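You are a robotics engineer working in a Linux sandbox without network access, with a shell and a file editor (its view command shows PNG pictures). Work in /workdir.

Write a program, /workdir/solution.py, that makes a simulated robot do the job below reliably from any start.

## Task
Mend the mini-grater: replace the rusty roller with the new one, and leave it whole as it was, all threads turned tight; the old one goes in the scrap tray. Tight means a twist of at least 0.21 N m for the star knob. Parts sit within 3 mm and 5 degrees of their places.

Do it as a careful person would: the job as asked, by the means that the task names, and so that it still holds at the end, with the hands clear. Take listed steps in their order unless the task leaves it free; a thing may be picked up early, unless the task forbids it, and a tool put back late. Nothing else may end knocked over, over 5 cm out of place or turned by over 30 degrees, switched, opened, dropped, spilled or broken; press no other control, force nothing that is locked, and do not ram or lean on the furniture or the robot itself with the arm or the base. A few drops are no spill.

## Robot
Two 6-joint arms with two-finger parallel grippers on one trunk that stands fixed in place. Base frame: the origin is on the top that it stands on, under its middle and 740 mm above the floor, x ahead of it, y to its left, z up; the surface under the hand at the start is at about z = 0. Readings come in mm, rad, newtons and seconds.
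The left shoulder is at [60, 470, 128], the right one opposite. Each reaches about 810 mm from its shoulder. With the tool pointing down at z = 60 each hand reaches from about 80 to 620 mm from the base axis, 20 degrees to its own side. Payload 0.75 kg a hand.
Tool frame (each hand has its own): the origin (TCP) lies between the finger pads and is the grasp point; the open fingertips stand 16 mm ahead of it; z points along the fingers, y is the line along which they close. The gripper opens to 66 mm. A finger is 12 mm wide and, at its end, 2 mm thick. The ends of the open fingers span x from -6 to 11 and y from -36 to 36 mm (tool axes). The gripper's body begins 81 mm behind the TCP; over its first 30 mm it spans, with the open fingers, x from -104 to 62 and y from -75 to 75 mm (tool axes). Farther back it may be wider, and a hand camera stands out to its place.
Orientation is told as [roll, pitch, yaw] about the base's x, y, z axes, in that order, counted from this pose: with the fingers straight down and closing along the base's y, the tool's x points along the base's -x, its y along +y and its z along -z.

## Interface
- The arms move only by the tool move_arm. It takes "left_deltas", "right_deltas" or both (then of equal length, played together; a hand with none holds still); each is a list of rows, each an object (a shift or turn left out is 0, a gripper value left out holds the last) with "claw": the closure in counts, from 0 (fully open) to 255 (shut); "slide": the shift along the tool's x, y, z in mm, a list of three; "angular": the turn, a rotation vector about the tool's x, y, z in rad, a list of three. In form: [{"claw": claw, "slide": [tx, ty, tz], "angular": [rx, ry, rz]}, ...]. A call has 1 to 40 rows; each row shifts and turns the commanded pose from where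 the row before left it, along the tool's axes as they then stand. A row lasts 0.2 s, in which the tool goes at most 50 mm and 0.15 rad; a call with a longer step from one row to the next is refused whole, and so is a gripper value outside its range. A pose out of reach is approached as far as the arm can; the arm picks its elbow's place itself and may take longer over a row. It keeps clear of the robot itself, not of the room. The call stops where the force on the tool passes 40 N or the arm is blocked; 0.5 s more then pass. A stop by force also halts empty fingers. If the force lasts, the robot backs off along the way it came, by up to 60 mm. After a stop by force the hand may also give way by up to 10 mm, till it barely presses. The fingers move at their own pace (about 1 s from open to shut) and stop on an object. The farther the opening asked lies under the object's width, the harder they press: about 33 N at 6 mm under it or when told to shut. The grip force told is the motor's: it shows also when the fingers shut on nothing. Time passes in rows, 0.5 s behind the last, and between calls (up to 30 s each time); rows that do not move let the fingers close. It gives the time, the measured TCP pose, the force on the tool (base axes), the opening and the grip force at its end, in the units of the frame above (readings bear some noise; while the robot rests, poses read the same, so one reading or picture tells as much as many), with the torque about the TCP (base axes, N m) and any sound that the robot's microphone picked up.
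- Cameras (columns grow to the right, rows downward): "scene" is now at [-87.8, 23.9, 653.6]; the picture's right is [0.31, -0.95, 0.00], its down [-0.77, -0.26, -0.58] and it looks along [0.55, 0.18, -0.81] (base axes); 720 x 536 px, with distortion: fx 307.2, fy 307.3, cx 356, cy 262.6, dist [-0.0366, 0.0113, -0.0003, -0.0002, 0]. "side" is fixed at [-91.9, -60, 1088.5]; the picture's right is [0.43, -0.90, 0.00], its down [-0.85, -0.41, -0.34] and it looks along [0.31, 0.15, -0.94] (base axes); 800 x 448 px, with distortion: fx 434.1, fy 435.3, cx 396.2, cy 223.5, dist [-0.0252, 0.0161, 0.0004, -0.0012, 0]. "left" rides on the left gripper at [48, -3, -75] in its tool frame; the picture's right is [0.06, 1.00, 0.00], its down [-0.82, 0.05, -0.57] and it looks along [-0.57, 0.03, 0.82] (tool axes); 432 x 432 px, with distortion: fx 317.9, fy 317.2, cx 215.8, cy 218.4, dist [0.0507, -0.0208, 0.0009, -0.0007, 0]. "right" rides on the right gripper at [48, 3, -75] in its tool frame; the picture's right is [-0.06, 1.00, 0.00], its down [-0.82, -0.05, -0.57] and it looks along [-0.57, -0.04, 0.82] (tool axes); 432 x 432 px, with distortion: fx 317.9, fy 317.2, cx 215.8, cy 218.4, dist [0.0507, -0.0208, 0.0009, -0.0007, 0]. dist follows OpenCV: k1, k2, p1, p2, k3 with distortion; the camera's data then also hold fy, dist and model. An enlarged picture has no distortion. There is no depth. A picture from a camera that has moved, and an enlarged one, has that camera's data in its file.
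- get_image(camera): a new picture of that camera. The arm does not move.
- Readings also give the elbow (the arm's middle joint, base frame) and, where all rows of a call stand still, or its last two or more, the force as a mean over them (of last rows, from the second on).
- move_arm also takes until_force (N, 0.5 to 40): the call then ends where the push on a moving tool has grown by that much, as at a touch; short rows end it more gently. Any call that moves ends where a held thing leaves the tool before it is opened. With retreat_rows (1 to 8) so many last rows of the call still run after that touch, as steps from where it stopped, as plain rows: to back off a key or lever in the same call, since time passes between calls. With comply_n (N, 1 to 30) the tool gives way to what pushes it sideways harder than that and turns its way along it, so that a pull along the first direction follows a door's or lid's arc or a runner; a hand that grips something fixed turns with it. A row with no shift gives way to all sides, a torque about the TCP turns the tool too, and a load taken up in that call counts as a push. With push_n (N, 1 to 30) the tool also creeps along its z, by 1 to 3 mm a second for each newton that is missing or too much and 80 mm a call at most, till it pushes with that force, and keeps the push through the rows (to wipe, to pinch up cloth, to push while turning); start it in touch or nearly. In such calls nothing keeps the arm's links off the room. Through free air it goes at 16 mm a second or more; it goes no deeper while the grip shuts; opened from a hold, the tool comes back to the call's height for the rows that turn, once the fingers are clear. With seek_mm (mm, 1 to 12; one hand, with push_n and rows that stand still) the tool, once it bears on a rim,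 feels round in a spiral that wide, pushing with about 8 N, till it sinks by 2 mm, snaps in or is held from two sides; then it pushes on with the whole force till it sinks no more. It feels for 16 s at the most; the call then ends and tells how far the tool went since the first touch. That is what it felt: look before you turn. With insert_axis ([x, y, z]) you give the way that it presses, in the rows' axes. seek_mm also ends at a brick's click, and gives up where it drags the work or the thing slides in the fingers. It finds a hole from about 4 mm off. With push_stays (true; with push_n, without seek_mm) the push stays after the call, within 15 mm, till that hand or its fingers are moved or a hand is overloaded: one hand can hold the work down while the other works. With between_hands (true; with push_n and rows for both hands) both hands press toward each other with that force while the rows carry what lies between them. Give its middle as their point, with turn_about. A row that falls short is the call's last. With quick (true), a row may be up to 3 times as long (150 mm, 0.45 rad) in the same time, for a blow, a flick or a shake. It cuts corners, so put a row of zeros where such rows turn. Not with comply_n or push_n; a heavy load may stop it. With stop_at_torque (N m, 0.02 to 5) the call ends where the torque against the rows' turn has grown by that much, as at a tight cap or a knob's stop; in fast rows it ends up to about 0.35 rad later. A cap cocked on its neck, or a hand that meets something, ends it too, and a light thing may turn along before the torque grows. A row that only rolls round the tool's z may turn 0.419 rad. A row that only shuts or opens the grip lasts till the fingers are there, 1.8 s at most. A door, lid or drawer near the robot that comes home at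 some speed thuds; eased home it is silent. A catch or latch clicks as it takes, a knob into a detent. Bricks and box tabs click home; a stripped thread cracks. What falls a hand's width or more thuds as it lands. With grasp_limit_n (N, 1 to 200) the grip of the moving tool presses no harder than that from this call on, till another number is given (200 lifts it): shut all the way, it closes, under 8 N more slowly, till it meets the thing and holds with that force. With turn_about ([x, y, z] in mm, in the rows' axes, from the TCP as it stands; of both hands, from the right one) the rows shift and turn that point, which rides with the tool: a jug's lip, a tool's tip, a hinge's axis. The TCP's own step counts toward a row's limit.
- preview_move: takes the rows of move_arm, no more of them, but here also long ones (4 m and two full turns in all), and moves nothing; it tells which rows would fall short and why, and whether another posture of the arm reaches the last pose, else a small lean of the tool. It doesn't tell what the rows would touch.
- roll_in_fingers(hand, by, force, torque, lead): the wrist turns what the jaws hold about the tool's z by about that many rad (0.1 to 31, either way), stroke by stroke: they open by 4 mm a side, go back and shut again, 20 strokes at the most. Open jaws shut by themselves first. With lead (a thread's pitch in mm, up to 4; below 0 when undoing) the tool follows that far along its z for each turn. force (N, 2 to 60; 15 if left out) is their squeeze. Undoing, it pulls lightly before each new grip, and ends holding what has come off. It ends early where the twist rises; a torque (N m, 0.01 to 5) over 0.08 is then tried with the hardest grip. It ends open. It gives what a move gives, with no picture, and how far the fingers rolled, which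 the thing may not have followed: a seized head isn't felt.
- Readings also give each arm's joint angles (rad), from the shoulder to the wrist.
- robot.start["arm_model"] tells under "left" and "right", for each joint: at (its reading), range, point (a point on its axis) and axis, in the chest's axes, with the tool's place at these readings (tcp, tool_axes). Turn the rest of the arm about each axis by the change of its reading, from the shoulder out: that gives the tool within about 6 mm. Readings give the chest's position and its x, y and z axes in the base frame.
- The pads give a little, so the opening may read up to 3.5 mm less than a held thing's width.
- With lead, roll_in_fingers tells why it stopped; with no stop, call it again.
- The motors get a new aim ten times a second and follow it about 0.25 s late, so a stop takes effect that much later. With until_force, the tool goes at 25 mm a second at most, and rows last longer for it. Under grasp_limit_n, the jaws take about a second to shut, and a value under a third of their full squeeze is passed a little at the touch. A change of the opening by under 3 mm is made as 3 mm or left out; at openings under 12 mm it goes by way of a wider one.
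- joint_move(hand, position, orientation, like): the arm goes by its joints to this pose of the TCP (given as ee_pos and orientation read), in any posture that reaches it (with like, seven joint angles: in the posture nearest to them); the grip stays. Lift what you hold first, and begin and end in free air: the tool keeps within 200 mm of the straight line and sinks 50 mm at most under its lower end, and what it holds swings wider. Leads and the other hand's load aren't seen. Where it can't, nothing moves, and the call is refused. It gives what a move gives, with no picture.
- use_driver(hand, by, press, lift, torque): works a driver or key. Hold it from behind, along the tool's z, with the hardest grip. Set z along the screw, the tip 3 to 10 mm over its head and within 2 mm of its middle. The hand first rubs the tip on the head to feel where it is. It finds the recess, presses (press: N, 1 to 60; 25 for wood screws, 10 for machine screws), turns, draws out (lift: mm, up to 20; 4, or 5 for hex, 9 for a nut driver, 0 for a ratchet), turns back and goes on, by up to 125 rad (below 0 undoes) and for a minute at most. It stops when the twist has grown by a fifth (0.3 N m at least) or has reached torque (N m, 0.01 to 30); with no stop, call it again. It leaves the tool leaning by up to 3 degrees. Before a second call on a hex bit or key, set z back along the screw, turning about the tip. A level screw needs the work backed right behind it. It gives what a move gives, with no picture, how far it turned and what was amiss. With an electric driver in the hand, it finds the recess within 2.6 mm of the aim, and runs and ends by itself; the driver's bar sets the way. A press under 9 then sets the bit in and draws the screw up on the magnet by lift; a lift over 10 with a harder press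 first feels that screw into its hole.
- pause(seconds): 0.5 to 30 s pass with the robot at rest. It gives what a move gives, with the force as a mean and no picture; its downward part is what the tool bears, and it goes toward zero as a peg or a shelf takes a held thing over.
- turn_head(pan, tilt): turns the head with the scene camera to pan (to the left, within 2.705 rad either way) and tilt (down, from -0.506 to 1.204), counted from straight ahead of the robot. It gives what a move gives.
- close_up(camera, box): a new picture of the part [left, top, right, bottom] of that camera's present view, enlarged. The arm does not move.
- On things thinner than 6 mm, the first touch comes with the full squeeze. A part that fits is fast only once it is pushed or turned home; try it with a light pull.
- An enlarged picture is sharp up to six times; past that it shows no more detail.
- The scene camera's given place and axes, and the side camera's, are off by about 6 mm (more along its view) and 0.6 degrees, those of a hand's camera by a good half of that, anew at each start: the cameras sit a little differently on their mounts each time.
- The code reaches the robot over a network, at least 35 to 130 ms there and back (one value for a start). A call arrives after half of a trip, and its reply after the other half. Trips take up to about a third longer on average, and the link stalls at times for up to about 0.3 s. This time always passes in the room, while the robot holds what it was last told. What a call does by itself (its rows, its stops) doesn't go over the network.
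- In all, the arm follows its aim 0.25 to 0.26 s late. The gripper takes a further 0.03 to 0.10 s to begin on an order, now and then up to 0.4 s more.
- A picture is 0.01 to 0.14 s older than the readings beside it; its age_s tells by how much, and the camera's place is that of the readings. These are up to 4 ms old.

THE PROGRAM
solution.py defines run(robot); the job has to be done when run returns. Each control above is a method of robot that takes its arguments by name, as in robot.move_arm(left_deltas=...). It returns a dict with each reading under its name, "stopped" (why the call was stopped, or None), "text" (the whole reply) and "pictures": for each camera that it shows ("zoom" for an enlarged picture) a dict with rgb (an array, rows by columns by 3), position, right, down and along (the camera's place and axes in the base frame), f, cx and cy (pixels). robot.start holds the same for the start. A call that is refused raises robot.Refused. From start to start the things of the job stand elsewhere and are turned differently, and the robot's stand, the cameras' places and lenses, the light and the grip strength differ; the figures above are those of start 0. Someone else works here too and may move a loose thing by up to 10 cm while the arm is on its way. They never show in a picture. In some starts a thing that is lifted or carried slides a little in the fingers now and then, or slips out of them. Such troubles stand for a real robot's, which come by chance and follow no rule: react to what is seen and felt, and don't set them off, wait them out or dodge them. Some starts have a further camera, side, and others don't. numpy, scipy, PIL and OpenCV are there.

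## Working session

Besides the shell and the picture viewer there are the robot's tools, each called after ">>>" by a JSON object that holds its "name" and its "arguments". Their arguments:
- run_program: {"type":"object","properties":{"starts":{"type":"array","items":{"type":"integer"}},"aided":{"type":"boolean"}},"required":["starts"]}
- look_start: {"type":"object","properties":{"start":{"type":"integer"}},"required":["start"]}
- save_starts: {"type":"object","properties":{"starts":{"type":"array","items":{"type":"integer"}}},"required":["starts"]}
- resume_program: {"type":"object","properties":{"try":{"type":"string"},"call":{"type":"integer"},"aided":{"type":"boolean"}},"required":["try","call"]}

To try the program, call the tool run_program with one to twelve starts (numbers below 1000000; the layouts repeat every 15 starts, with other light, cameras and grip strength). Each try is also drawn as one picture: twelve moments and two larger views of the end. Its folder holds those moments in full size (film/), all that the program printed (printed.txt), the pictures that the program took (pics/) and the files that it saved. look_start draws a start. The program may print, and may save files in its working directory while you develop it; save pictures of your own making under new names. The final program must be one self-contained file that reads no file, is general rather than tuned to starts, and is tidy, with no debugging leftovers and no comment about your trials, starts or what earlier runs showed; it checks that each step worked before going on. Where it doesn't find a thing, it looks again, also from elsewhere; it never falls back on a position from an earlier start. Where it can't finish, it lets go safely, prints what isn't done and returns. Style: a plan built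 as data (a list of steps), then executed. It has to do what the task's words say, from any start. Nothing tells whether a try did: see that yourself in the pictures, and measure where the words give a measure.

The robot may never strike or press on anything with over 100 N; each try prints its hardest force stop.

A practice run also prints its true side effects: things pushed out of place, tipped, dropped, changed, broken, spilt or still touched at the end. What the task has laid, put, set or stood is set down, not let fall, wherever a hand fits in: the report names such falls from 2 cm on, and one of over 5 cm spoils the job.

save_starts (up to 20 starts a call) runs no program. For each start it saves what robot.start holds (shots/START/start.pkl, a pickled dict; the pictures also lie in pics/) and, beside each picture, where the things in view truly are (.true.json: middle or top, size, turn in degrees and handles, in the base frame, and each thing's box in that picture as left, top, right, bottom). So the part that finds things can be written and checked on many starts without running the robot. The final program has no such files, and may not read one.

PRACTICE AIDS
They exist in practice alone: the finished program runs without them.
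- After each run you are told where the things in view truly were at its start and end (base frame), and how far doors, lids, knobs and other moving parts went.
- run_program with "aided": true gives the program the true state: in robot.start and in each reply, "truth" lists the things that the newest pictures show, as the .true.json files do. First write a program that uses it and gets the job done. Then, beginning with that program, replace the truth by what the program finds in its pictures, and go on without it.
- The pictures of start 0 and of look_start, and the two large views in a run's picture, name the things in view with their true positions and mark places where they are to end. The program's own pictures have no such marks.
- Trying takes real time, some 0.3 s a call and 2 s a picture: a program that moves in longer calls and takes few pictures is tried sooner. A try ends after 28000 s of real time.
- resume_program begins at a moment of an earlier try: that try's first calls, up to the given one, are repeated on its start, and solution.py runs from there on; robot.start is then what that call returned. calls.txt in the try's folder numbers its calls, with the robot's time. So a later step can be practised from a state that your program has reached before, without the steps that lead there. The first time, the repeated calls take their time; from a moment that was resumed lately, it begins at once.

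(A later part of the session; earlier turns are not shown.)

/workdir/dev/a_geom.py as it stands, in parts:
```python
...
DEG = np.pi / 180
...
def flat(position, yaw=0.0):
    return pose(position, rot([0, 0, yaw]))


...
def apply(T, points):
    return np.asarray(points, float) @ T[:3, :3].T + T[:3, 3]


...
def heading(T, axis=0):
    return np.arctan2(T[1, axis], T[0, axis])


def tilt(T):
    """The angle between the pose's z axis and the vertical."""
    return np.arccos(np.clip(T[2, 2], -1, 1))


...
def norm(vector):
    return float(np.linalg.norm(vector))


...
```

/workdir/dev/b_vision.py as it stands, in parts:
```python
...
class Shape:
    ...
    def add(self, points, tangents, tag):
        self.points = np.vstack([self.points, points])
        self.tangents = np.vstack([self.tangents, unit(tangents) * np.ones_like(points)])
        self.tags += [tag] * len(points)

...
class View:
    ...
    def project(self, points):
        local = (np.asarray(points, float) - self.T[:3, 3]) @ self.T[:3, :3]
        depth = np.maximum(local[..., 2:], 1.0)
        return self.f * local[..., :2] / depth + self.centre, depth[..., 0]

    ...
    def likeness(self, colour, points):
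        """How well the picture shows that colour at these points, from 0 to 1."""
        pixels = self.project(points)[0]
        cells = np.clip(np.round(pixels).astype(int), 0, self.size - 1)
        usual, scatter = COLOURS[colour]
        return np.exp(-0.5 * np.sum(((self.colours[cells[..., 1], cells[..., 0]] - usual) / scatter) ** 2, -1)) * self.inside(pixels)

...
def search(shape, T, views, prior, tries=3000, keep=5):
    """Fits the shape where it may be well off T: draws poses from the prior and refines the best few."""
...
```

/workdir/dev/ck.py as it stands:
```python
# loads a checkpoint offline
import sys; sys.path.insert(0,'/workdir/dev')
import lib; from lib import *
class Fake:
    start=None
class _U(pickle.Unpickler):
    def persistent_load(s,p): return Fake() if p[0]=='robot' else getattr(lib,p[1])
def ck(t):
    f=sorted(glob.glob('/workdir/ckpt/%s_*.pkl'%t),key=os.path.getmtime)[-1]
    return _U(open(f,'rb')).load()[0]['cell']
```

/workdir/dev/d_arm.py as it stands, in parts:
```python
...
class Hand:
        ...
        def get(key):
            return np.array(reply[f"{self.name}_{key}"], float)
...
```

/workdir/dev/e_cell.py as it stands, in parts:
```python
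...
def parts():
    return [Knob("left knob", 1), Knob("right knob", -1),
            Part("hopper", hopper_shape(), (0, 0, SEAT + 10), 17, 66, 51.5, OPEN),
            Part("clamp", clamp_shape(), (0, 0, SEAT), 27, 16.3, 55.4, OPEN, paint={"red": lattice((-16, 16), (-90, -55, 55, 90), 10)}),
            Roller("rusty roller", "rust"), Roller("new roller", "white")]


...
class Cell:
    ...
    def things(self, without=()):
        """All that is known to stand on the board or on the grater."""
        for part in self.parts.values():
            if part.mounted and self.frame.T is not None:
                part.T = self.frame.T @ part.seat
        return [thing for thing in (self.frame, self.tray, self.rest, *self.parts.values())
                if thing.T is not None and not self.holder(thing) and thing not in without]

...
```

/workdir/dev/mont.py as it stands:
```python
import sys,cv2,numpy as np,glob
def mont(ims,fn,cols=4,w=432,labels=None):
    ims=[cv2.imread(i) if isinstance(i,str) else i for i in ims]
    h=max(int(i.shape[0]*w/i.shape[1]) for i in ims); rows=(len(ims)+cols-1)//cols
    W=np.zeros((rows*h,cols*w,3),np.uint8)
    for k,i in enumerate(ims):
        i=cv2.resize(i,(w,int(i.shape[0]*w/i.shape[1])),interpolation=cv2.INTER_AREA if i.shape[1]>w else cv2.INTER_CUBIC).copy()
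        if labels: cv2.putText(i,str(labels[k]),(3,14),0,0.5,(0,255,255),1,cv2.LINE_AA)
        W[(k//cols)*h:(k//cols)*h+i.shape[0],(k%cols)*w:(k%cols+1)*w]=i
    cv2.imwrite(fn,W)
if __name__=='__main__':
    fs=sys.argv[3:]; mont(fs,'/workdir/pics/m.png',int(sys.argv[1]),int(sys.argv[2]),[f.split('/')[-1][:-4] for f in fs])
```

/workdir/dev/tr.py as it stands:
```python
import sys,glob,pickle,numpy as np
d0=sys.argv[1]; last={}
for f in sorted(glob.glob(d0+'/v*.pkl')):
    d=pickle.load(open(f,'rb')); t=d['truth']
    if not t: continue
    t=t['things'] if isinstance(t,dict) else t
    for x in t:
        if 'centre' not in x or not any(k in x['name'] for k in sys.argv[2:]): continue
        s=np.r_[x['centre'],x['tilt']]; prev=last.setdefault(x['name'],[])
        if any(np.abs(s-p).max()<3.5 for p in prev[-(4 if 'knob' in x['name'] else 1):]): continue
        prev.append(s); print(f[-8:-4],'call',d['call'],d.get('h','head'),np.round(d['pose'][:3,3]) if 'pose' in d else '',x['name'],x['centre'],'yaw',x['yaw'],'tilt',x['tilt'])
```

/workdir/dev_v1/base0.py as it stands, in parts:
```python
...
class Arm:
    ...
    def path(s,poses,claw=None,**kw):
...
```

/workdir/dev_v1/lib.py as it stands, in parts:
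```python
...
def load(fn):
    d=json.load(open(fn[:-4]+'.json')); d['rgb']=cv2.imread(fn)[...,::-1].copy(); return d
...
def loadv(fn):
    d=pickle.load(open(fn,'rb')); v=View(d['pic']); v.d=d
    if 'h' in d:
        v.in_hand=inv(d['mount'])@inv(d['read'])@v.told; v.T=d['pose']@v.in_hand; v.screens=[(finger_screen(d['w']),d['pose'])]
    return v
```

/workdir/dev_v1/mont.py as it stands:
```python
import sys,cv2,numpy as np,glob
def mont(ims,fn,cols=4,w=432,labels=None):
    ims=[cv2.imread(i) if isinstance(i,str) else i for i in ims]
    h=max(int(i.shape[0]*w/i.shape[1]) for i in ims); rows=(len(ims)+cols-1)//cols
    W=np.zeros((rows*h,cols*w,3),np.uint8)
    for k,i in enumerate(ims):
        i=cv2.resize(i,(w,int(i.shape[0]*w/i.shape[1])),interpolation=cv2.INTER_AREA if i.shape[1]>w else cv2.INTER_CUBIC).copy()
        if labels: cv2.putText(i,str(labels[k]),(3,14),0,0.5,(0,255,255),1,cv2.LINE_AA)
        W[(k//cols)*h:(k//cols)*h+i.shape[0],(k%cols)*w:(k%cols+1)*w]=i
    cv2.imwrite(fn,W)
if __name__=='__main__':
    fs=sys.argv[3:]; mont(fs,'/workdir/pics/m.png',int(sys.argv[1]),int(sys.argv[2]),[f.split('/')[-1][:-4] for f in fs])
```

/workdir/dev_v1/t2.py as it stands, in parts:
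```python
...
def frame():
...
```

```bash
cd /workdir; export OMP_NUM_THREADS=1; grep -n "find" runs/038_start1*/printed.txt | cut -c1-200 | grep -v "grater\|board\|tray"; python3 - <<'E'
import sys; sys.path.insert(0,'/workdir/dev')
from ck import *
for f in glob.glob('/workdir/ckpt/701.0_*'): print(f)
cell=ck('701.0'); 
for t in cell.things(): print(t.name,t.T[:3,3],tilt(t.T)/DEG,heading(t.T)/DEG)
E
```

```text
runs/038_start100/printed.txt:6:   find new roller [1.04 0.84 0.78 0.75 0.45] [  1.16   0.88 245.     2.46]
runs/038_start100/printed.txt:7:   find roller rest [1.   1.   0.65 0.54] [  1.18   0.88 278.     0.02] [  1.17   0.88 278.     0.04]
runs/038_start100/printed.txt:159:   find left knob [0.83 0.8  0.8  0.78 0.74] [ 0.84  0.81 59.    1.76] [ 0.65  0.42 76.   58.84] [ 0.66  0.49 62.   33.47] [  0.78   0.66  66.   178.28] [  0.78   0.6
runs/038_start101/printed.txt:6:   find new roller [0.98 0.77 0.66 0.64 0.5 ] [  1.05   0.73 241.     1.56]
runs/038_start101/printed.txt:7:   find roller rest [1.04 1.03 0.53 0.49] [  1.16   0.83 306.     0.09] [  1.16   0.83 306.     0.09]
runs/038_start102/printed.txt:6:   find new roller [0.94 0.6  0.55 0.53 0.46] [  1.08   0.84 245.     2.2 ]
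runs/038_start102/printed.txt:7:   find roller rest [0.86 0.68 0.64 0.62] [  1.05   0.83 286.     0.23] [  0.51   0.31 318.     0.06]
runs/038_start103/printed.txt:6:   find new roller [0.64 0.63 0.6  0.46 0.44] [  0.56   0.48 210.     7.82] [  0.61   0.53 215.     9.85]
runs/038_start103/printed.txt:8:   find new roller [0.92 0.92 0.78 0.74 0.3 ] [  1.04   0.8  242.     3.11] [  1.09   0.85 242.     1.96]
runs/038_start103/printed.txt:9:   find roller rest [1.03 0.68 0.66 0.66] [  1.1    0.83 305.     0.25]
runs/038_start103/printed.txt:111:   find new roller [0.99 0.99 0.88 0.87 0.3 ] [  0.97   0.82 237.     1.35] [  0.97   0.82 237.     1.31]
runs/038_start103/printed.txt:144:   find clamp [1.25 1.25 1.17 0.74 0.41] [  1.28   0.97 462.     0.47] [  1.28   0.97 462.     0.48]
runs/038_start103/printed.txt:155:   find clamp [1.27 1.27 1.25 0.84 0.4 ] [  1.28   0.97 462.     0.47] [  1.28   0.97 462.     0.42]
runs/038_start103/printed.txt:166:   find clamp [1.27 1.26 1.25 0.83 0.4 ] [  1.28   0.97 462.     0.47] [  1.28   0.97 462.     0.43]
runs/038_start103/printed.txt:177:   find clamp [1.27 1.26 1.25 0.71 0.4 ] [  1.28   0.97 462.     0.47] [  1.28   0.97 462.     0.43]
runs/038_start103/printed.txt:188:   find clamp [1.27 1.26 1.25 0.72 0.4 ] [  1.28   0.97 462.     0.47] [  1.28   0.97 462.     0.43]
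runs/038_start104/printed.txt:6:   find new roller [1.   0.9  0.75 0.75 0.49] [  1.15   0.86 243.     0.98] [  0.85   0.62 245.     2.92]
runs/038_start104/printed.txt:7:   find roller rest [0.92 0.91 0.91 0.69] [  1.15   0.82 276.     0.13] [  1.15   0.82 276.     0.13]
runs/038_start105/printed.txt:6:   find new roller [0.84 0.78 0.75 0.65 0.45] [  1.08   0.84 244.     0.94] [  0.4    0.19 252.    30.08]
runs/038_start105/printed.txt:7:   find roller rest [0.81 0.58 0.56 0.53] [  1.07   0.8  276.     0.05]
runs/038_start106/printed.txt:6:   find new roller [0.67 0.67 0.55 0.55 0.46] [ 0.55  0.56 90.    2.59] [ 0.57  0.69 78.    8.72]
runs/038_start106/printed.txt:8:   find new roller [0.32 0.3  0.29 0.22 0.18] [ 0.35  0.7  20.    4.05] [0.3 0.  0.  0. ]
runs/038_start106/printed.txt:10:   find new roller [0.44 0.43 0.42 0.36 0.3 ] [  0.32   0.3  177.    16.13] [ 0.37  0.41 92.   20.44]
runs/038_start106/printed.txt:12:   find new roller [0.92 0.92 0.44 0.38 0.3 ] [  0.9    0.71 151.     6.01] [  0.89   0.69 151.     5.93]
runs/038_start106/printed.txt:13:   find roller rest [1.01 0.63 0.6  0.6 ] [  1.14   0.83 288.     0.14]
runs/038_start106/printed.txt:99:   find new roller [1.1  0.87 0.6  0.54 0.3 ] [  0.9    0.64 194.     5.88]
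runs/038_start107/printed.txt:6:   find new roller [0.93 0.82 0.81 0.76 0.45] [  1.19   0.83 244.     1.91] [  0.43   0.21 203.    31.65]
runs/038_start107/printed.txt:7:   find roller rest [0.9  0.9  0.58 0.55] [  1.16   0.89 276.     0.08] [  1.16   0.89 276.     0.06]
runs/038_start108/printed.txt:6:   find new roller [0.98 0.88 0.75 0.72 0.5 ] [  1.14   0.83 246.     1.  ] [  0.85   0.61 248.     0.53]
runs/038_start108/printed.txt:7:   find roller rest [0.85 0.54 0.54 0.51] [  1.12   0.87 241.     0.16]
runs/038_start108/printed.txt:126:   find clamp [1.33 1.32 1.32 0.9  0.41] [  1.32   0.96 473.     0.45] [  1.32   0.96 473.     0.34]
runs/038_start108/printed.txt:137:   find clamp [1.34 1.34 1.34 0.89 0.39] [  1.32   0.96 473.     0.41] [  1.32   0.96 473.     0.36]
runs/038_start108/printed.txt:148:   find clamp [1.34 1.34 1.34 0.89 0.37] [  1.32   0.96 473.     0.41] [  1.32   0.96 473.     0.36]
runs/038_start108/printed.txt:159:   find clamp [1.34 1.34 1.34 0.89 0.4 ] [  1.32   0.96 473.     0.41] [  1.32   0.96 473.     0.35]
runs/038_start108/printed.txt:170:   find clamp [1.34 1.34 1.34 0.89 0.38] [  1.32   0.96 473.     0.41] [  1.32   0.96 473.     0.35]
runs/038_start109/printed.txt:6:   find new roller [1.15 0.9  0.7  0.68 0.52] [  1.16   0.81 218.    10.08]
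runs/038_start109/printed.txt:7:   find roller rest [0.83 0.51 0.46 0.37] [  1.05   0.83 264.     0.15]
runs/038_start109/printed.txt:164:   find left knob [0.72 0.64 0.62 0.58 0.58] [ 0.64  0.28 20.   41.34] [ 0.62  0.    0.   90.  ] [0.59 0.   0.   0.  ] [0.56 0.   0.   0.  ] [  0.56   0.     0.   180
runs/038_start109/printed.txt:174:   find left knob [1.13 1.12 1.   0.99 0.97] [  1.12   0.87 139.     2.25] [  1.12   0.87 139.     2.27] [  0.87   0.66 162.    36.93] [  0.87   0.66 162.    36.94] [
runs/038_start110/printed.txt:6:   find new roller [1.21 0.91 0.9  0.6  0.36] [  1.15   0.83 190.     7.19]
runs/038_start110/printed.txt:7:   find roller rest [0.93 0.67 0.61 0.59] [  1.12   0.82 265.     0.15]
runs/038_start111/printed.txt:6:   find new roller [1.04 0.95 0.69 0.59 0.45] [  1.15   0.82 229.     2.62] [  0.86   0.61 189.     7.24]
runs/038_start111/printed.txt:7:   find roller rest [1.02 0.73 0.61 0.54] [  1.19   0.83 306.     0.1 ]
/workdir/ckpt/701.0_246.5_282.2_78.5_294.1_-334.9_283.9.pkl
grater [270.92  20.55   0.  ] 0.0 0.4078704583550276
tray [248.75 286.82  12.  ] 0.0 0.7652402758701029
roller rest [ 273.7  -230.24   10.41] 0.0 0.10264311587289876
left knob [194.93 178.01  11.55] 0.0 104.77672036839348
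right knob [ 354.92 -141.61   11.19] 8.537736462515939e-07 -92.64737885716121
hopper [372.2  266.44  12.58] 0.0 0.22838123019620346
clamp [464.09 158.22  10.87] 0.0 0.5469879782892437
rusty roller [250.69 286.95  37.14] 0.2098016384048663 0.6043516879687545
new roller [ 261.31 -340.23   12.35] 0.41428458388906914 -110.53494976094038
```

```bash
cd /workdir; ls runs/038_start103/v0[01]*.jpg | head -20; python3 - <<'E'
import pickle
for s in (103,106):
  for k in range(1,26):
    d=pickle.load(open(f'/workdir/runs/038_start{s}/v{k:03d}.pkl','rb')); print(s,k,d['kind'],d.get('h'),round(d['pic']['f']),end=' | ')
E
sed -n 1,14p runs/038_start106/printed.txt | cut -c1-200
```

```text
runs/038_start103/v001.jpg
runs/038_start103/v002.jpg
runs/038_start103/v003.jpg
runs/038_start103/v004.jpg
runs/038_start103/v005.jpg
runs/038_start103/v006.jpg
runs/038_start103/v007.jpg
runs/038_start103/v008.jpg
runs/038_start103/v009.jpg
runs/038_start103/v010.jpg
runs/038_start103/v011.jpg
runs/038_start103/v012.jpg
runs/038_start103/v013.jpg
runs/038_start103/v014.jpg
runs/038_start103/v015.jpg
runs/038_start103/v016.jpg
runs/038_start103/v017.jpg
runs/038_start103/v018.jpg
runs/038_start103/v019.jpg
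103 1 head None 381 | 103 2 head None 381 | 103 3 head None 1786 | 103 4 head None 381 | 103 5 head None 538 | 103 6 head None 381 | 103 7 head None 2310 | 103 8 head None 381 | 103 9 head None 2352 | 103 10 view right 323 | 103 11 view right 1011 | 103 12 head None 381 | 103 13 head None 2327 | 103 14 view left 323 | 103 15 view left 323 | 103 16 view left 323 | 103 17 view left 323 | 103 18 view left 323 | 103 19 view left 323 | 103 20 view right 323 | 103 21 view right 323 | 103 22 view right 323 | 103 23 view right 323 | 103 24 view right 323 | 103 25 view right 323 | 106 1 head None 368 | 106 2 head None 368 | 106 3 head None 1778 | 106 4 head None 368 | 106 5 head None 536 | 106 6 head None 368 | 106 7 head None 2208 | 106 8 head None 368 | 106 9 head None 2183 | 106 10 view right 323 | 106 11 view right 932 | 106 12 view right 1108 | 106 13 view right 323 | 106 14 view right 847 | 106 15 view right 877 | 106 16 view right 323 | 106 17 view right 1000 | 106 18 head None 368 | 106 19 head None 2265 | 106 20 view left 323 | 106 21 view left 323 | 106 22 view left 323 | 106 23 view left 323 | 106 24 view left 323 | 106 25 view left 323 |    travel left [325.2 309.7 318. ] [300. 330. 280.]
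   travel right [ 300.4 -470.2  326.1] [ 300. -330.  280.]
   find grater [1.16 1.15 1.14 0.57] [   1.17    0.86 1314.      0.92] [   1.17    0.86 1314.      0.92]
   find board [1.15 1.13 1.12 0.64] [  1.17   0.86 403.     0.04] [  1.17   0.86 403.     0.04]
   find tray [1.31 1.31 0.6  0.55] [  1.23   0.97 140.     0.12] [  1.23   0.97 140.     0.11]
   find new roller [0.67 0.67 0.55 0.55 0.46] [ 0.55  0.56 90.    2.59] [ 0.57  0.69 78.    8.72]
   travel right [ 299.  -331.3  280.5] [ 320. -540.  240.]
   find new roller [0.32 0.3  0.29 0.22 0.18] [ 0.35  0.7  20.    4.05] [0.3 0.  0.  0. ]
   travel right [ 319.9 -538.5  239.3] [ 230. -450.  240.]
   find new roller [0.44 0.43 0.42 0.36 0.3 ] [  0.32   0.3  177.    16.13] [ 0.37  0.41 92.   20.44]
   travel right [ 230.8 -451.4  239.9] [ 320. -360.  240.]
   find new roller [0.92 0.92 0.44 0.38 0.3 ] [  0.9    0.71 151.     6.01] [  0.89   0.69 151.     5.93]
   find roller rest [1.01 0.63 0.6  0.6 ] [  1.14   0.83 288.     0.14]
== call 21 t 39.1 v 19 find the grater and the other things
```

```bash
cd /workdir; python3 dev/mont.py 3 520 runs/038_start103/v008.jpg runs/038_start103/v009.jpg runs/038_start103/v010.jpg runs/038_start106/v008.jpg runs/038_start106/v009.jpg runs/038_start106/v017.jpg
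```

```text
(no output)
```

View /workdir/pics/m.png

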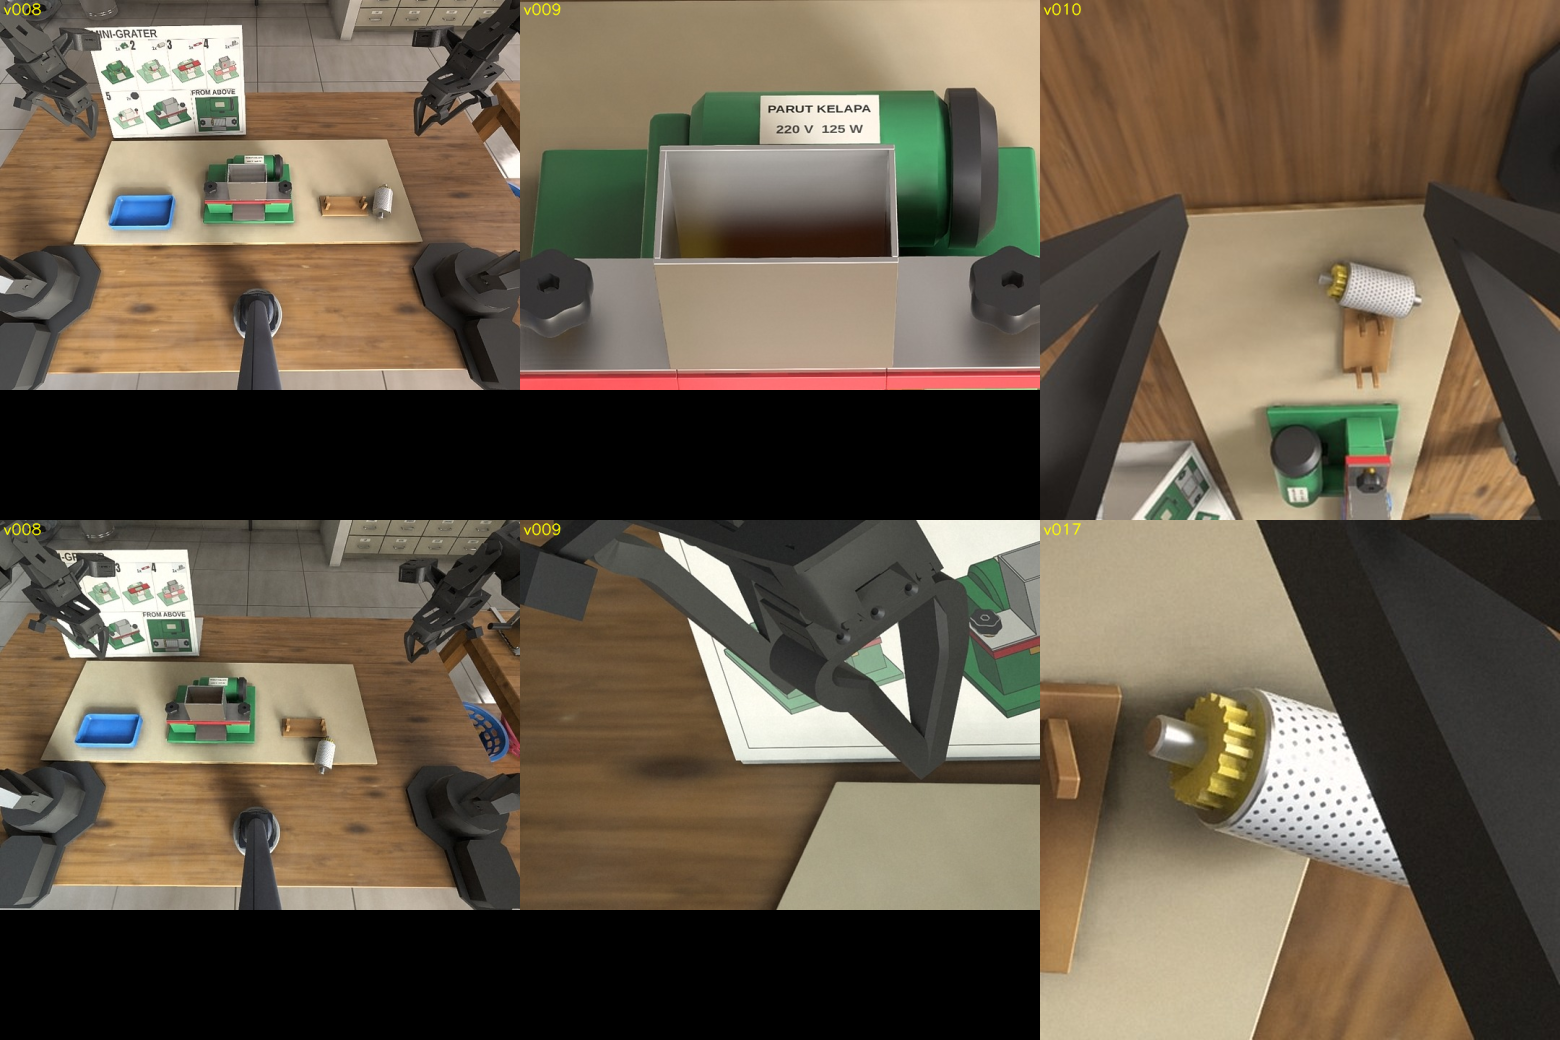

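```bash
cd /workdir; export OMP_NUM_THREADS=1; cat > /tmp/d2.py <<'E'
import sys; sys.path.insert(0,'/workdir/dev')
from ck import *
import re
for s in range(100,112):
    txt=open(f'runs/038_start{s}/printed.txt').read(); t=re.search(r'== call \d+ t ([\d.]+)',txt).group(1)
    v=loadv(f'runs/038_start{s}/v008.pkl'); x=[x for x in v.d['truth'] if x['name']=='new roller'][0]
    cells=[lib_ for lib_ in (__import__('ck')._U(open(f,'rb')).load()[0]['cell'] for f in glob.glob('/workdir/ckpt/%s_*.pkl'%t))]
    cell=min(cells,key=lambda c:norm(c.parts['new roller'].T[:2,3]-x['centre'][:2]))
    v.T=v.told@cell.head.mount; p=cell.parts['new roller']
    T=flat(np.add(x['centre'],[cell.frame.T[0,3]-265,0,0]),(x['yaw']+90)*DEG)
    out=[]
    for c,pts in p.paint.items():
        px=np.round(v.project(apply(T,pts))[0]).astype(int); col=v.colours[px[:,1],px[:,0]]
        out.append((c,np.median(col,0),v.likeness(c,apply(T,pts)).mean().round(2)))
    print(s,*out)
E
python3 /tmp/d2.py
```

```text
100 ('white', array([5.15, 0.01, 0.03], dtype=float32), np.float64(0.57)) ('yellow', array([4.89, 0.1 , 0.58], dtype=float32), np.float64(0.86))
101 ('white', array([ 5.53, -0.02, -0.02], dtype=float32), np.float64(0.87)) ('yellow', array([4.82, 0.04, 0.26], dtype=float32), np.float64(0.31))
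102 ('white', array([5.49, 0.03, 0.05], dtype=float32), np.float64(0.54)) ('yellow', array([5.06, 0.09, 0.22], dtype=float32), np.float64(0.22))
103 ('white', array([5.31, 0.03, 0.04], dtype=float32), np.float64(0.51)) ('yellow', array([5.22, 0.06, 0.11], dtype=float32), np.float64(0.08))
104 ('white', array([ 5.54, -0.01, -0.01], dtype=float32), np.float64(0.86)) ('yellow', array([5.39, 0.04, 0.15], dtype=float32), np.float64(0.09))
105 ('white', array([ 5.05, -0.02, -0.01], dtype=float32), np.float64(0.59)) ('yellow', array([4.63, 0.04, 0.19], dtype=float32), np.float64(0.16))
106 ('white', array([ 5.34, -0.  ,  0.02], dtype=float32), np.float64(0.69)) ('yellow', array([4.97, 0.06, 0.31], dtype=float32), np.float64(0.41))
107 ('white', array([ 5.51, -0.01, -0.01], dtype=float32), np.float64(0.88)) ('yellow', array([5.34, 0.03, 0.26], dtype=float32), np.float64(0.24))
108 ('white', array([ 5.55, -0.02, -0.03], dtype=float32), np.float64(0.89)) ('yellow', array([5.28, 0.04, 0.27], dtype=float32), np.float64(0.23))
109 ('white', array([ 5.43, -0.05, -0.06], dtype=float32), np.float64(0.91)) ('yellow', array([5.  , 0.05, 0.39], dtype=float32), np.float64(0.54))
110 ('white', array([ 5.44, -0.02,  0.02], dtype=float32), np.float64(0.87)) ('yellow', array([5.08, 0.07, 0.47], dtype=float32), np.float64(0.8))
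111 ('white', array([ 5.55, -0.03, -0.04], dtype=float32), np.float64(0.9)) ('yellow', array([5.28, 0.06, 0.4 ], dtype=float32), np.float64(0.59))
```

```bash
cd /workdir; python3 - <<'E'
import re,glob,numpy as np
for f in sorted(glob.glob('runs/03[68]_start*/printed.txt')):
    prev=''
    for i,l in enumerate(open(f)):
        m=re.match(r'\s+grip (\D+) ([\d.]+) \[(.*?)\] (\d+) \[(.*)\]',l)
        if m:
            d=np.array(m.group(5).split(),float)
            if np.abs(d[:3]).max()>2.6 or abs(d[4])>3.5 or ('knob' not in l and abs(d[3])>2) or min(map(float,m.group(3).split(',')))<0.62: print(f[5:18],i,l.strip()[:110],'<-',prev.strip()[:40])
        prev=l
E
```

```text
036_start1/pr 131 grip clamp 55.4 [0.97, 0.96] 327 [ 0.4  -0.03 -0.    0.06  4.19  0.12] <- draw -0.4,-0.0,4.4|-12 -0.2,-0.4,10.0|-1
036_start1/pr 204 grip right knob 31.8 [0.79, 0.79] 119 [ 1.2  -0.04 -2.96  0.82  1.91 -0.31] <- draw -0.1,0.4,5.8|-10 0.0,0.3,11.1|-11 -
036_start2/pr 32 grip left knob 30.9 [0.61, 0.61] 112 [ -1.17  -0.08  -0.63   0.13   0.1  -15.74] <- draw -0.3,-0.1,5.5|-10 -0.3,0.1,11.5|-10
036_start4/pr 91 grip rusty roller 40.8 [0.57, 0.57] 215 [-0.22  0.54  0.17 -0.09 -0.18 -0.09] <- draw -0.7,1.3,2.4|-13 -1.1,1.3,8.9|-12 -
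036_start4/pr 167 grip new roller 41.0 [0.73, 0.74] 180 [  0.23   0.05  -1.31  -0.15 -11.27   0.61] <- sink [ 0.24  1.09  1.15  0.25 -0.12  0.2
036_start4/pr 171 grip new roller 41.0 [0.52, 0.82] 164 [ -0.07  -0.2   -1.34   0.15 -11.08  -0.22] <- draw -0.3,-0.3,3.3|-11 -0.3,-0.5,9.7|-13
036_start4/pr 213 grip hopper 51.5 [0.84, 0.85] 309 [-1.25  0.22  2.93 -0.12  0.18  0.05] <- bearings right [275.31 -81.79 196.38] 0.
036_start6/pr 108 grip new roller 41.2 [0.6, 0.6] 174 [ 1.23  0.59 -0.23 -0.06  1.01  0.48] <- draw -0.6,-1.7,4.0|-14 -1.1,-2.5,9.1|-14
036_start6/pr 142 grip clamp 55.4 [0.96, 0.97] 331 [-0.01  0.23 -1.01 -0.28 -3.89 -0.14] <- draw -0.1,-0.2,5.9|-9 -0.5,-0.1,7.9|-11 
036_start6/pr 182 grip hopper 51.5 [0.88, 0.89] 312 [-4.45 -0.35 -0.36  0.78 -4.52  0.02] <- sink [-0.12  2.39 -0.66  0.72 -0.02 -0.1
036_start6/pr 186 grip hopper 51.5 [0.86, 0.86] 309 [-6.11 -0.06 -1.6   0.2  -7.07  0.27] <- draw -0.4,0.3,3.1|-10 -0.3,0.5,8.7|-11 -
036_start6/pr 269 grip right knob 31.7 [0.6, 0.6] 117 [-0.37  0.31 -0.26 -0.17  0.32  0.06] <- sink [ 0.5  -0.42 -2.61 -0.65 -0.22  0.0
038_start100/ 143 grip hopper 51.5 [0.8, 0.8] 302 [ 0.91 -1.11  7.13  0.39  1.11  0.25] <- bearings left [274.45 113.62 196.36] 0.8
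038_start101/ 37 grip left knob 31.0 [0.61, 0.62] 112 [ -1.     0.37  -0.26   0.01  -0.37 -18.22] <- draw 0.5,-0.1,8.9|-9 0.3,-0.7,11.2|-9 0.
038_start101/ 130 grip clamp 55.4 [0.97, 0.97] 328 [-0.42  0.62  3.28 -0.71  0.32 -0.15] <- bearings right [263.05 -37.28 146.78] 0.
038_start101/ 172 grip left knob 31.7 [0.58, 0.59] 119 [ 0.63 -0.05 -1.1   0.3   1.79 -0.29] <- draw 0.4,0.1,6.3|-10 -0.3,0.9,11.8|-10 0
038_start101/ 175 grip left knob 31.7 [0.6, 0.6] 119 [-0.18  0.02  1.6  -0.9  -0.84  0.03] <- bearings left [263.8   50.09 152.62] 0.8
038_start103/ 75 grip clamp 55.4 [0.97, 0.99] 327 [ 0.38 -0.3   9.51  0.47  0.34 -0.21] <- draw 0.3,-0.1,8.9|-8 0.1,0.1,10.1|-5 -0.
038_start104/ 109 grip new roller 41.2 [0.76, 0.76] 158 [ -0.41  -0.3   -1.82  -0.02 -11.66   0.22] <- sink [-0.47  1.87  0.32  0.17  0.05 -0.0
038_start104/ 113 grip new roller 41.2 [0.7, 0.71] 172 [  0.96   0.22  -1.63  -0.14 -10.98   0.16] <- draw 0.5,1.4,5.7|-11 0.5,2.2,12.6|-11
038_start107/ 47 grip right knob 30.9 [0.86, 0.86] 112 [ 1.42  0.3   2.53 -0.15  3.59  0.81] <- travel left [275.5   32.15 140.31] [275.
038_start107/ 104 grip new roller 41.1 [0.79, 0.79] 180 [-0.54 -0.31  6.35  0.11  1.38  0.47] <- sink [-0.14 -0.19  0.67 -0.22  0.1   0.1
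038_start107/ 115 grip clamp 55.5 [0.93, 0.93] 332 [-0.28  0.15  6.85  0.25 -0.01  0.17] <- draw 0.9,-0.2,6.5|-4 1.2,-0.3,11.4|-12 0
038_start111/ 60 grip hopper 51.4 [0.82, 0.82] 302 [ 1.54  0.18  6.84 -0.36  0.91 -0.11] <- travel right [262.86 -26.   181.02] [262
038_start111/ 73 grip clamp 55.4 [0.98, 0.98] 327 [ 0.11 -0.28  3.18  0.34  0.4   0.02] <- travel right [263.1  -27.22 130.6 ] [263
038_start111/ 112 grip new roller 41.2 [0.77, 0.77] 152 [ -0.19  -0.13  -1.35   0.05 -11.8   -0.08] <- sink [ 0.06  1.48  0.73  0.21  0.04 -0.0
038_start111/ 116 grip new roller 41.2 [0.79, 0.79] 168 [ -0.41   0.26  -0.67  -0.16 -10.19   0.2 ] <- draw 0.4,0.8,3.8|-12 0.4,1.2,10.7|-12 0.
```

```bash
cd /workdir; sed -n 92,126p runs/038_start104/printed.txt | cut -c1-170; python3 dev/tr.py runs/038_start104 "new roller" | cut -c1-150; for s in 100 101 102 103 105 106 107 108 109 110 111; do awk '/grip choice new roller/{f=1} /put in the new/{f=0} f&&/sink|lower|sight new.*/{print}' runs/038_start$s/printed.txt | tail -n +3 | cut -c1-120 | tr '\n' '|'; echo; done
```

```text
== call 350 t 727.4 v 45 lay the rusty roller in the scrap tray
   grip choice new roller right 3.32 58 0 0 [ 0. -3.  9.]
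   travel left [244.56 240.39  77.82] [244.56 240.39  84.71] [300. 330. 280.]
   travel right [ 299.1  -331.09  280.01] [ 198.25 -238.06   78.6 ]
   sight new roller 0.78 193 0.86 0.41 [-1.11  1.35  1.63 -2.14  0.45  0.22]
   sight new roller 0.82 193 0.86 0.47 [ 0.13 -0.18 -0.54 -1.63  0.21 -0.07]
   lined up in 2 [0.41 0.15 0.21 0.08 0.14]
   draw -0.7,-1.2,4.1|-14 -0.3,-0.3,11.1|-13 -0.2,-0.3,16.6|-12
   grip new roller 41.2 [0.76, 0.76] 172 [-0.04  0.41 -0.02 -0.06 -0.13  0.14]
   travel right [ 196.38 -237.6    59.49] [ 196.38 -237.6    69.87] [ 198.1  -232.37   79.77] [ 223.93 -153.87  144.84] [ 230.82 -132.93  150.53] [254.92 -59.67 147.01] [
   bearings right [265.08 -27.49 120.07] 0.9 139 [ 0.04 -0.34  0.22  0.18  0.03 -0.07]
   grip new roller 41.2 [0.77, 0.76] 172 [-0.13 -0.09  1.16  0.01  0.14 -0.04]
   lined up in 0 [ 0.53 -0.66  0.07 -0.08 -0.17]
   bearings right [264.99 -27.   107.17] 0.86 155 [-0.22 -0.17 -0.22  0.1   0.1   0.03]
   grip new roller 41.2 [0.75, 0.75] 178 [ 0.22 -0.34 -0.58  0.05 -1.99  0.04]
   lined up in 2 [ 0.21 -0.3  -0.25  0.22  0.04]
   sink [-0.61  2.3   6.38  0.98 -0.33 -0.07] 8.1
   sink [-0.47  1.87  0.32  0.17  0.05 -0.07] -0.5
   grip new roller 41.2 [0.76, 0.76] 158 [ -0.41  -0.3   -1.82  -0.02 -11.66   0.22]
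   lower -0.1,2.8,11.7|-2 -0.2,3.0,9.8|20
   not in [-0.09  3.24 10.79  1.01 -0.58  0.05]
   draw 0.5,1.4,5.7|-11 0.5,2.2,12.6|-11
   grip new roller 41.2 [0.7, 0.71] 172 [  0.96   0.22  -1.63  -0.14 -10.98   0.16]
   lined up in 1 [ 0.37 -0.97  0.05 -0.21  0.08]
   bearings right [264.71 -23.42 102.22] 0.94 162 [ 0.15  0.04 -0.31  0.23 -0.02  0.01]
   grip new roller 41.2 [0.68, 0.68] 171 [-0.21  0.4   1.33 -0.04  0.23 -0.  ]
   lined up in 3 [-0.01 -0.18  0.01  0.15 -0.04]
   sink [-0.2   0.21 -2.88 -0.24  0.06  0.03] -3.1
   grip new roller 41.2 [0.66, 0.66] 174 [-0.07 -0.63 -1.08 -0.03 -0.6   0.18]
   lower 0.4,0.5,1.7|2 0.5,0.6,0.4|2 0.4,0.5,-0.0|14
   bearings right [266.48 -23.84 115.67] 0.87 342 [-0.04  0.12  0.29  0.13 -0.04 -0.06]
   sight new roller 0.71 192 0.95 0.69 [-0.41  0.63 -0.08  1.16  0.01  0.48]
== call 403 t 786.7 v 59 put in the new roller
   grip choice clamp right 3.12 2 0 0 [ 0.   0.  16.3]
   travel right [266.44 -23.65 115.99] [291.3  -41.01 124.38] [ 403.18 -119.11  123.26] [ 465.34 -162.49   64.37]
v001 call 4 head  new roller [200.0, -244.0, 33.0] yaw 166.0 tilt 9
v048 call 365 right [ 196. -238.   59.] new roller [200.0, -245.0, 50.0] yaw 166.0 tilt 9
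v049 call 373 right [265. -27. 120.] new roller [266.0, -30.0, 110.0] yaw -90.0 tilt 9
v051 call 376 right [265. -27. 107.] new roller [266.0, -29.0, 97.0] yaw -90.0 tilt 10
v053 call 382 right [264. -26.  93.] new roller [265.0, -28.0, 85.0] yaw -90.0 tilt 15
v054 call 388 right [265. -22. 105.] new roller [266.0, -26.0, 99.0] yaw -90.0 tilt 14
v055 call 391 right [265. -23. 102.] new roller [265.0, -29.0, 95.0] yaw -90.0 tilt 7
v057 call 397 right [265. -25.  88.] new roller [266.0, -30.0, 82.0] yaw -90.0 tilt 6
v058 call 404 right [266. -24. 116.] new roller [265.0, -30.0, 74.0] yaw -90.0 tilt 11
   sink [ 0.28  0.23 -3.44 -0.04  0.31  0.02] -0.7|   lower 0.8,-1.0,0.7|2 0.7,-0.6,-0.2|4 0.7,1.0,-0.5|6|   sight new roller 0.79 196 0.98 0.64 [ 0.53  1.14 -0.44  0.06  0.01 -0.14]|
   sink [-0.73 -0.32 -4.84 -0.18  0.33 -0.12] -5.5|   lower 0.6,1.2,1.1|7 0.7,1.7,0.4|5|   sight new roller 0.82 197 0.88 0.51 [ 0.18  1.38  1.63  0.68 -0.01 -0.11]|
   sink [ 0.27  0.14 -0.82  0.14 -0.28  0.06] -0.6|   lower -1.1,-0.2,2.2|0 -1.4,-0.3,-1.3|7 -1.2,-0.1,-1.3|11|   sight new roller 0.72 185 0.83 0.53 [-0.39 -0.62 -0.12 -0.82  0.   -0.34]|
   sink [ 0.05  0.42 -3.6  -0.2   0.19  0.19] -0.1|   lower 0.6,0.7,1.3|2 0.6,0.8,0.8|6|   sight new roller 0.77 185 0.83 0.44 [-0.95  0.77  1.74 -1.61 -0.01 -0.06]|
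   sink [ 0.33 -0.6  -3.73 -0.22 -0.06 -0.03] -6.1|   lower 0.0,-0.4,-1.5|9 0.0,-0.4,-1.4|4|   sight new roller 0.76 199 0.88 0.61 [ 0.03 -0.25  1.08  0.83  0.01 -0.21]|
   sight new roller 0.76 197 0.99 0.68 [ 0.23  0.23  0.05 -1.28  0.61 -0.1 ]|   sink [ 0.18  0.53 -2.08 -0.03 -0.25 -0.04] -4.7|   lower -0.6,1.4,6.1|3 0.3,1.3,0.1|2 0.5,1.8,0.2|0|   sight new roller 0.71 190 0.94 0.68 [-0.71  2.   -0.41  0.52  0.   -0.  ]|
   sink [-0.14 -0.19  0.67 -0.22  0.1   0.1 ] 2.3|   lower 0.4,1.1,1.2|-3 0.1,0.9,-1.9|12 0.1,0.9,-2.0|18|   sight new roller 0.77 182 0.79 0.52 [-0.88  0.25  0.65 -0.18 -0.01 -0.02]|
   sink [ 0.86  0.99 -2.05  0.13 -0.21  0.19] -2.7|   lower -0.3,0.9,2.3|3 -0.1,1.4,-0.6|7 -0.1,1.4,-0.8|15|   sight new roller 0.76 203 0.89 0.56 [-0.06  1.3   1.68  0.86  0.   -0.11]|
   sink [-0.46  0.06 -1.22 -0.14  0.09 -0.07] -0.8|   lower 0.6,0.2,3.5|-6 0.6,0.6,1.7|6 0.9,0.7,1.0|9|   sight new roller 0.76 174 0.82 0.67 [-0.57  0.86  0.75 -0.94  0.01 -0.14]|
   sink [-0.39  0.59 -0.59  0.24  0.08 -0.01] -0.3|   lower -0.1,0.5,4.7|4 0.2,0.7,0.7|7 0.6,1.5,0.3|10|   sight new roller 0.79 207 0.91 0.75 [-0.58  0.28  0.01 -0.78  0.02  0.08]|
   sink [-0.02  1.5   1.85  0.37 -0.08 -0.02] 0.6|   sink [ 0.06  1.48  0.73  0.21  0.04 -0.02] 4.8|   lower 0.1,2.4,11.1|-2 0.1,2.4,11.0|19|   sink [-0.4   1.47 -1.94  0.26  0.17  0.07] -6.9|   lower 0.4,1.8,3.1|3 0.3,1.8,2.8|3 0.1,1.7,0.7|10 0.2,1.7,0.6|11|   sight new roller 0.78 194 0.94 0.69 [-0.72  2.24 -0.41  0.15  0.03 -0.1 ]|
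```

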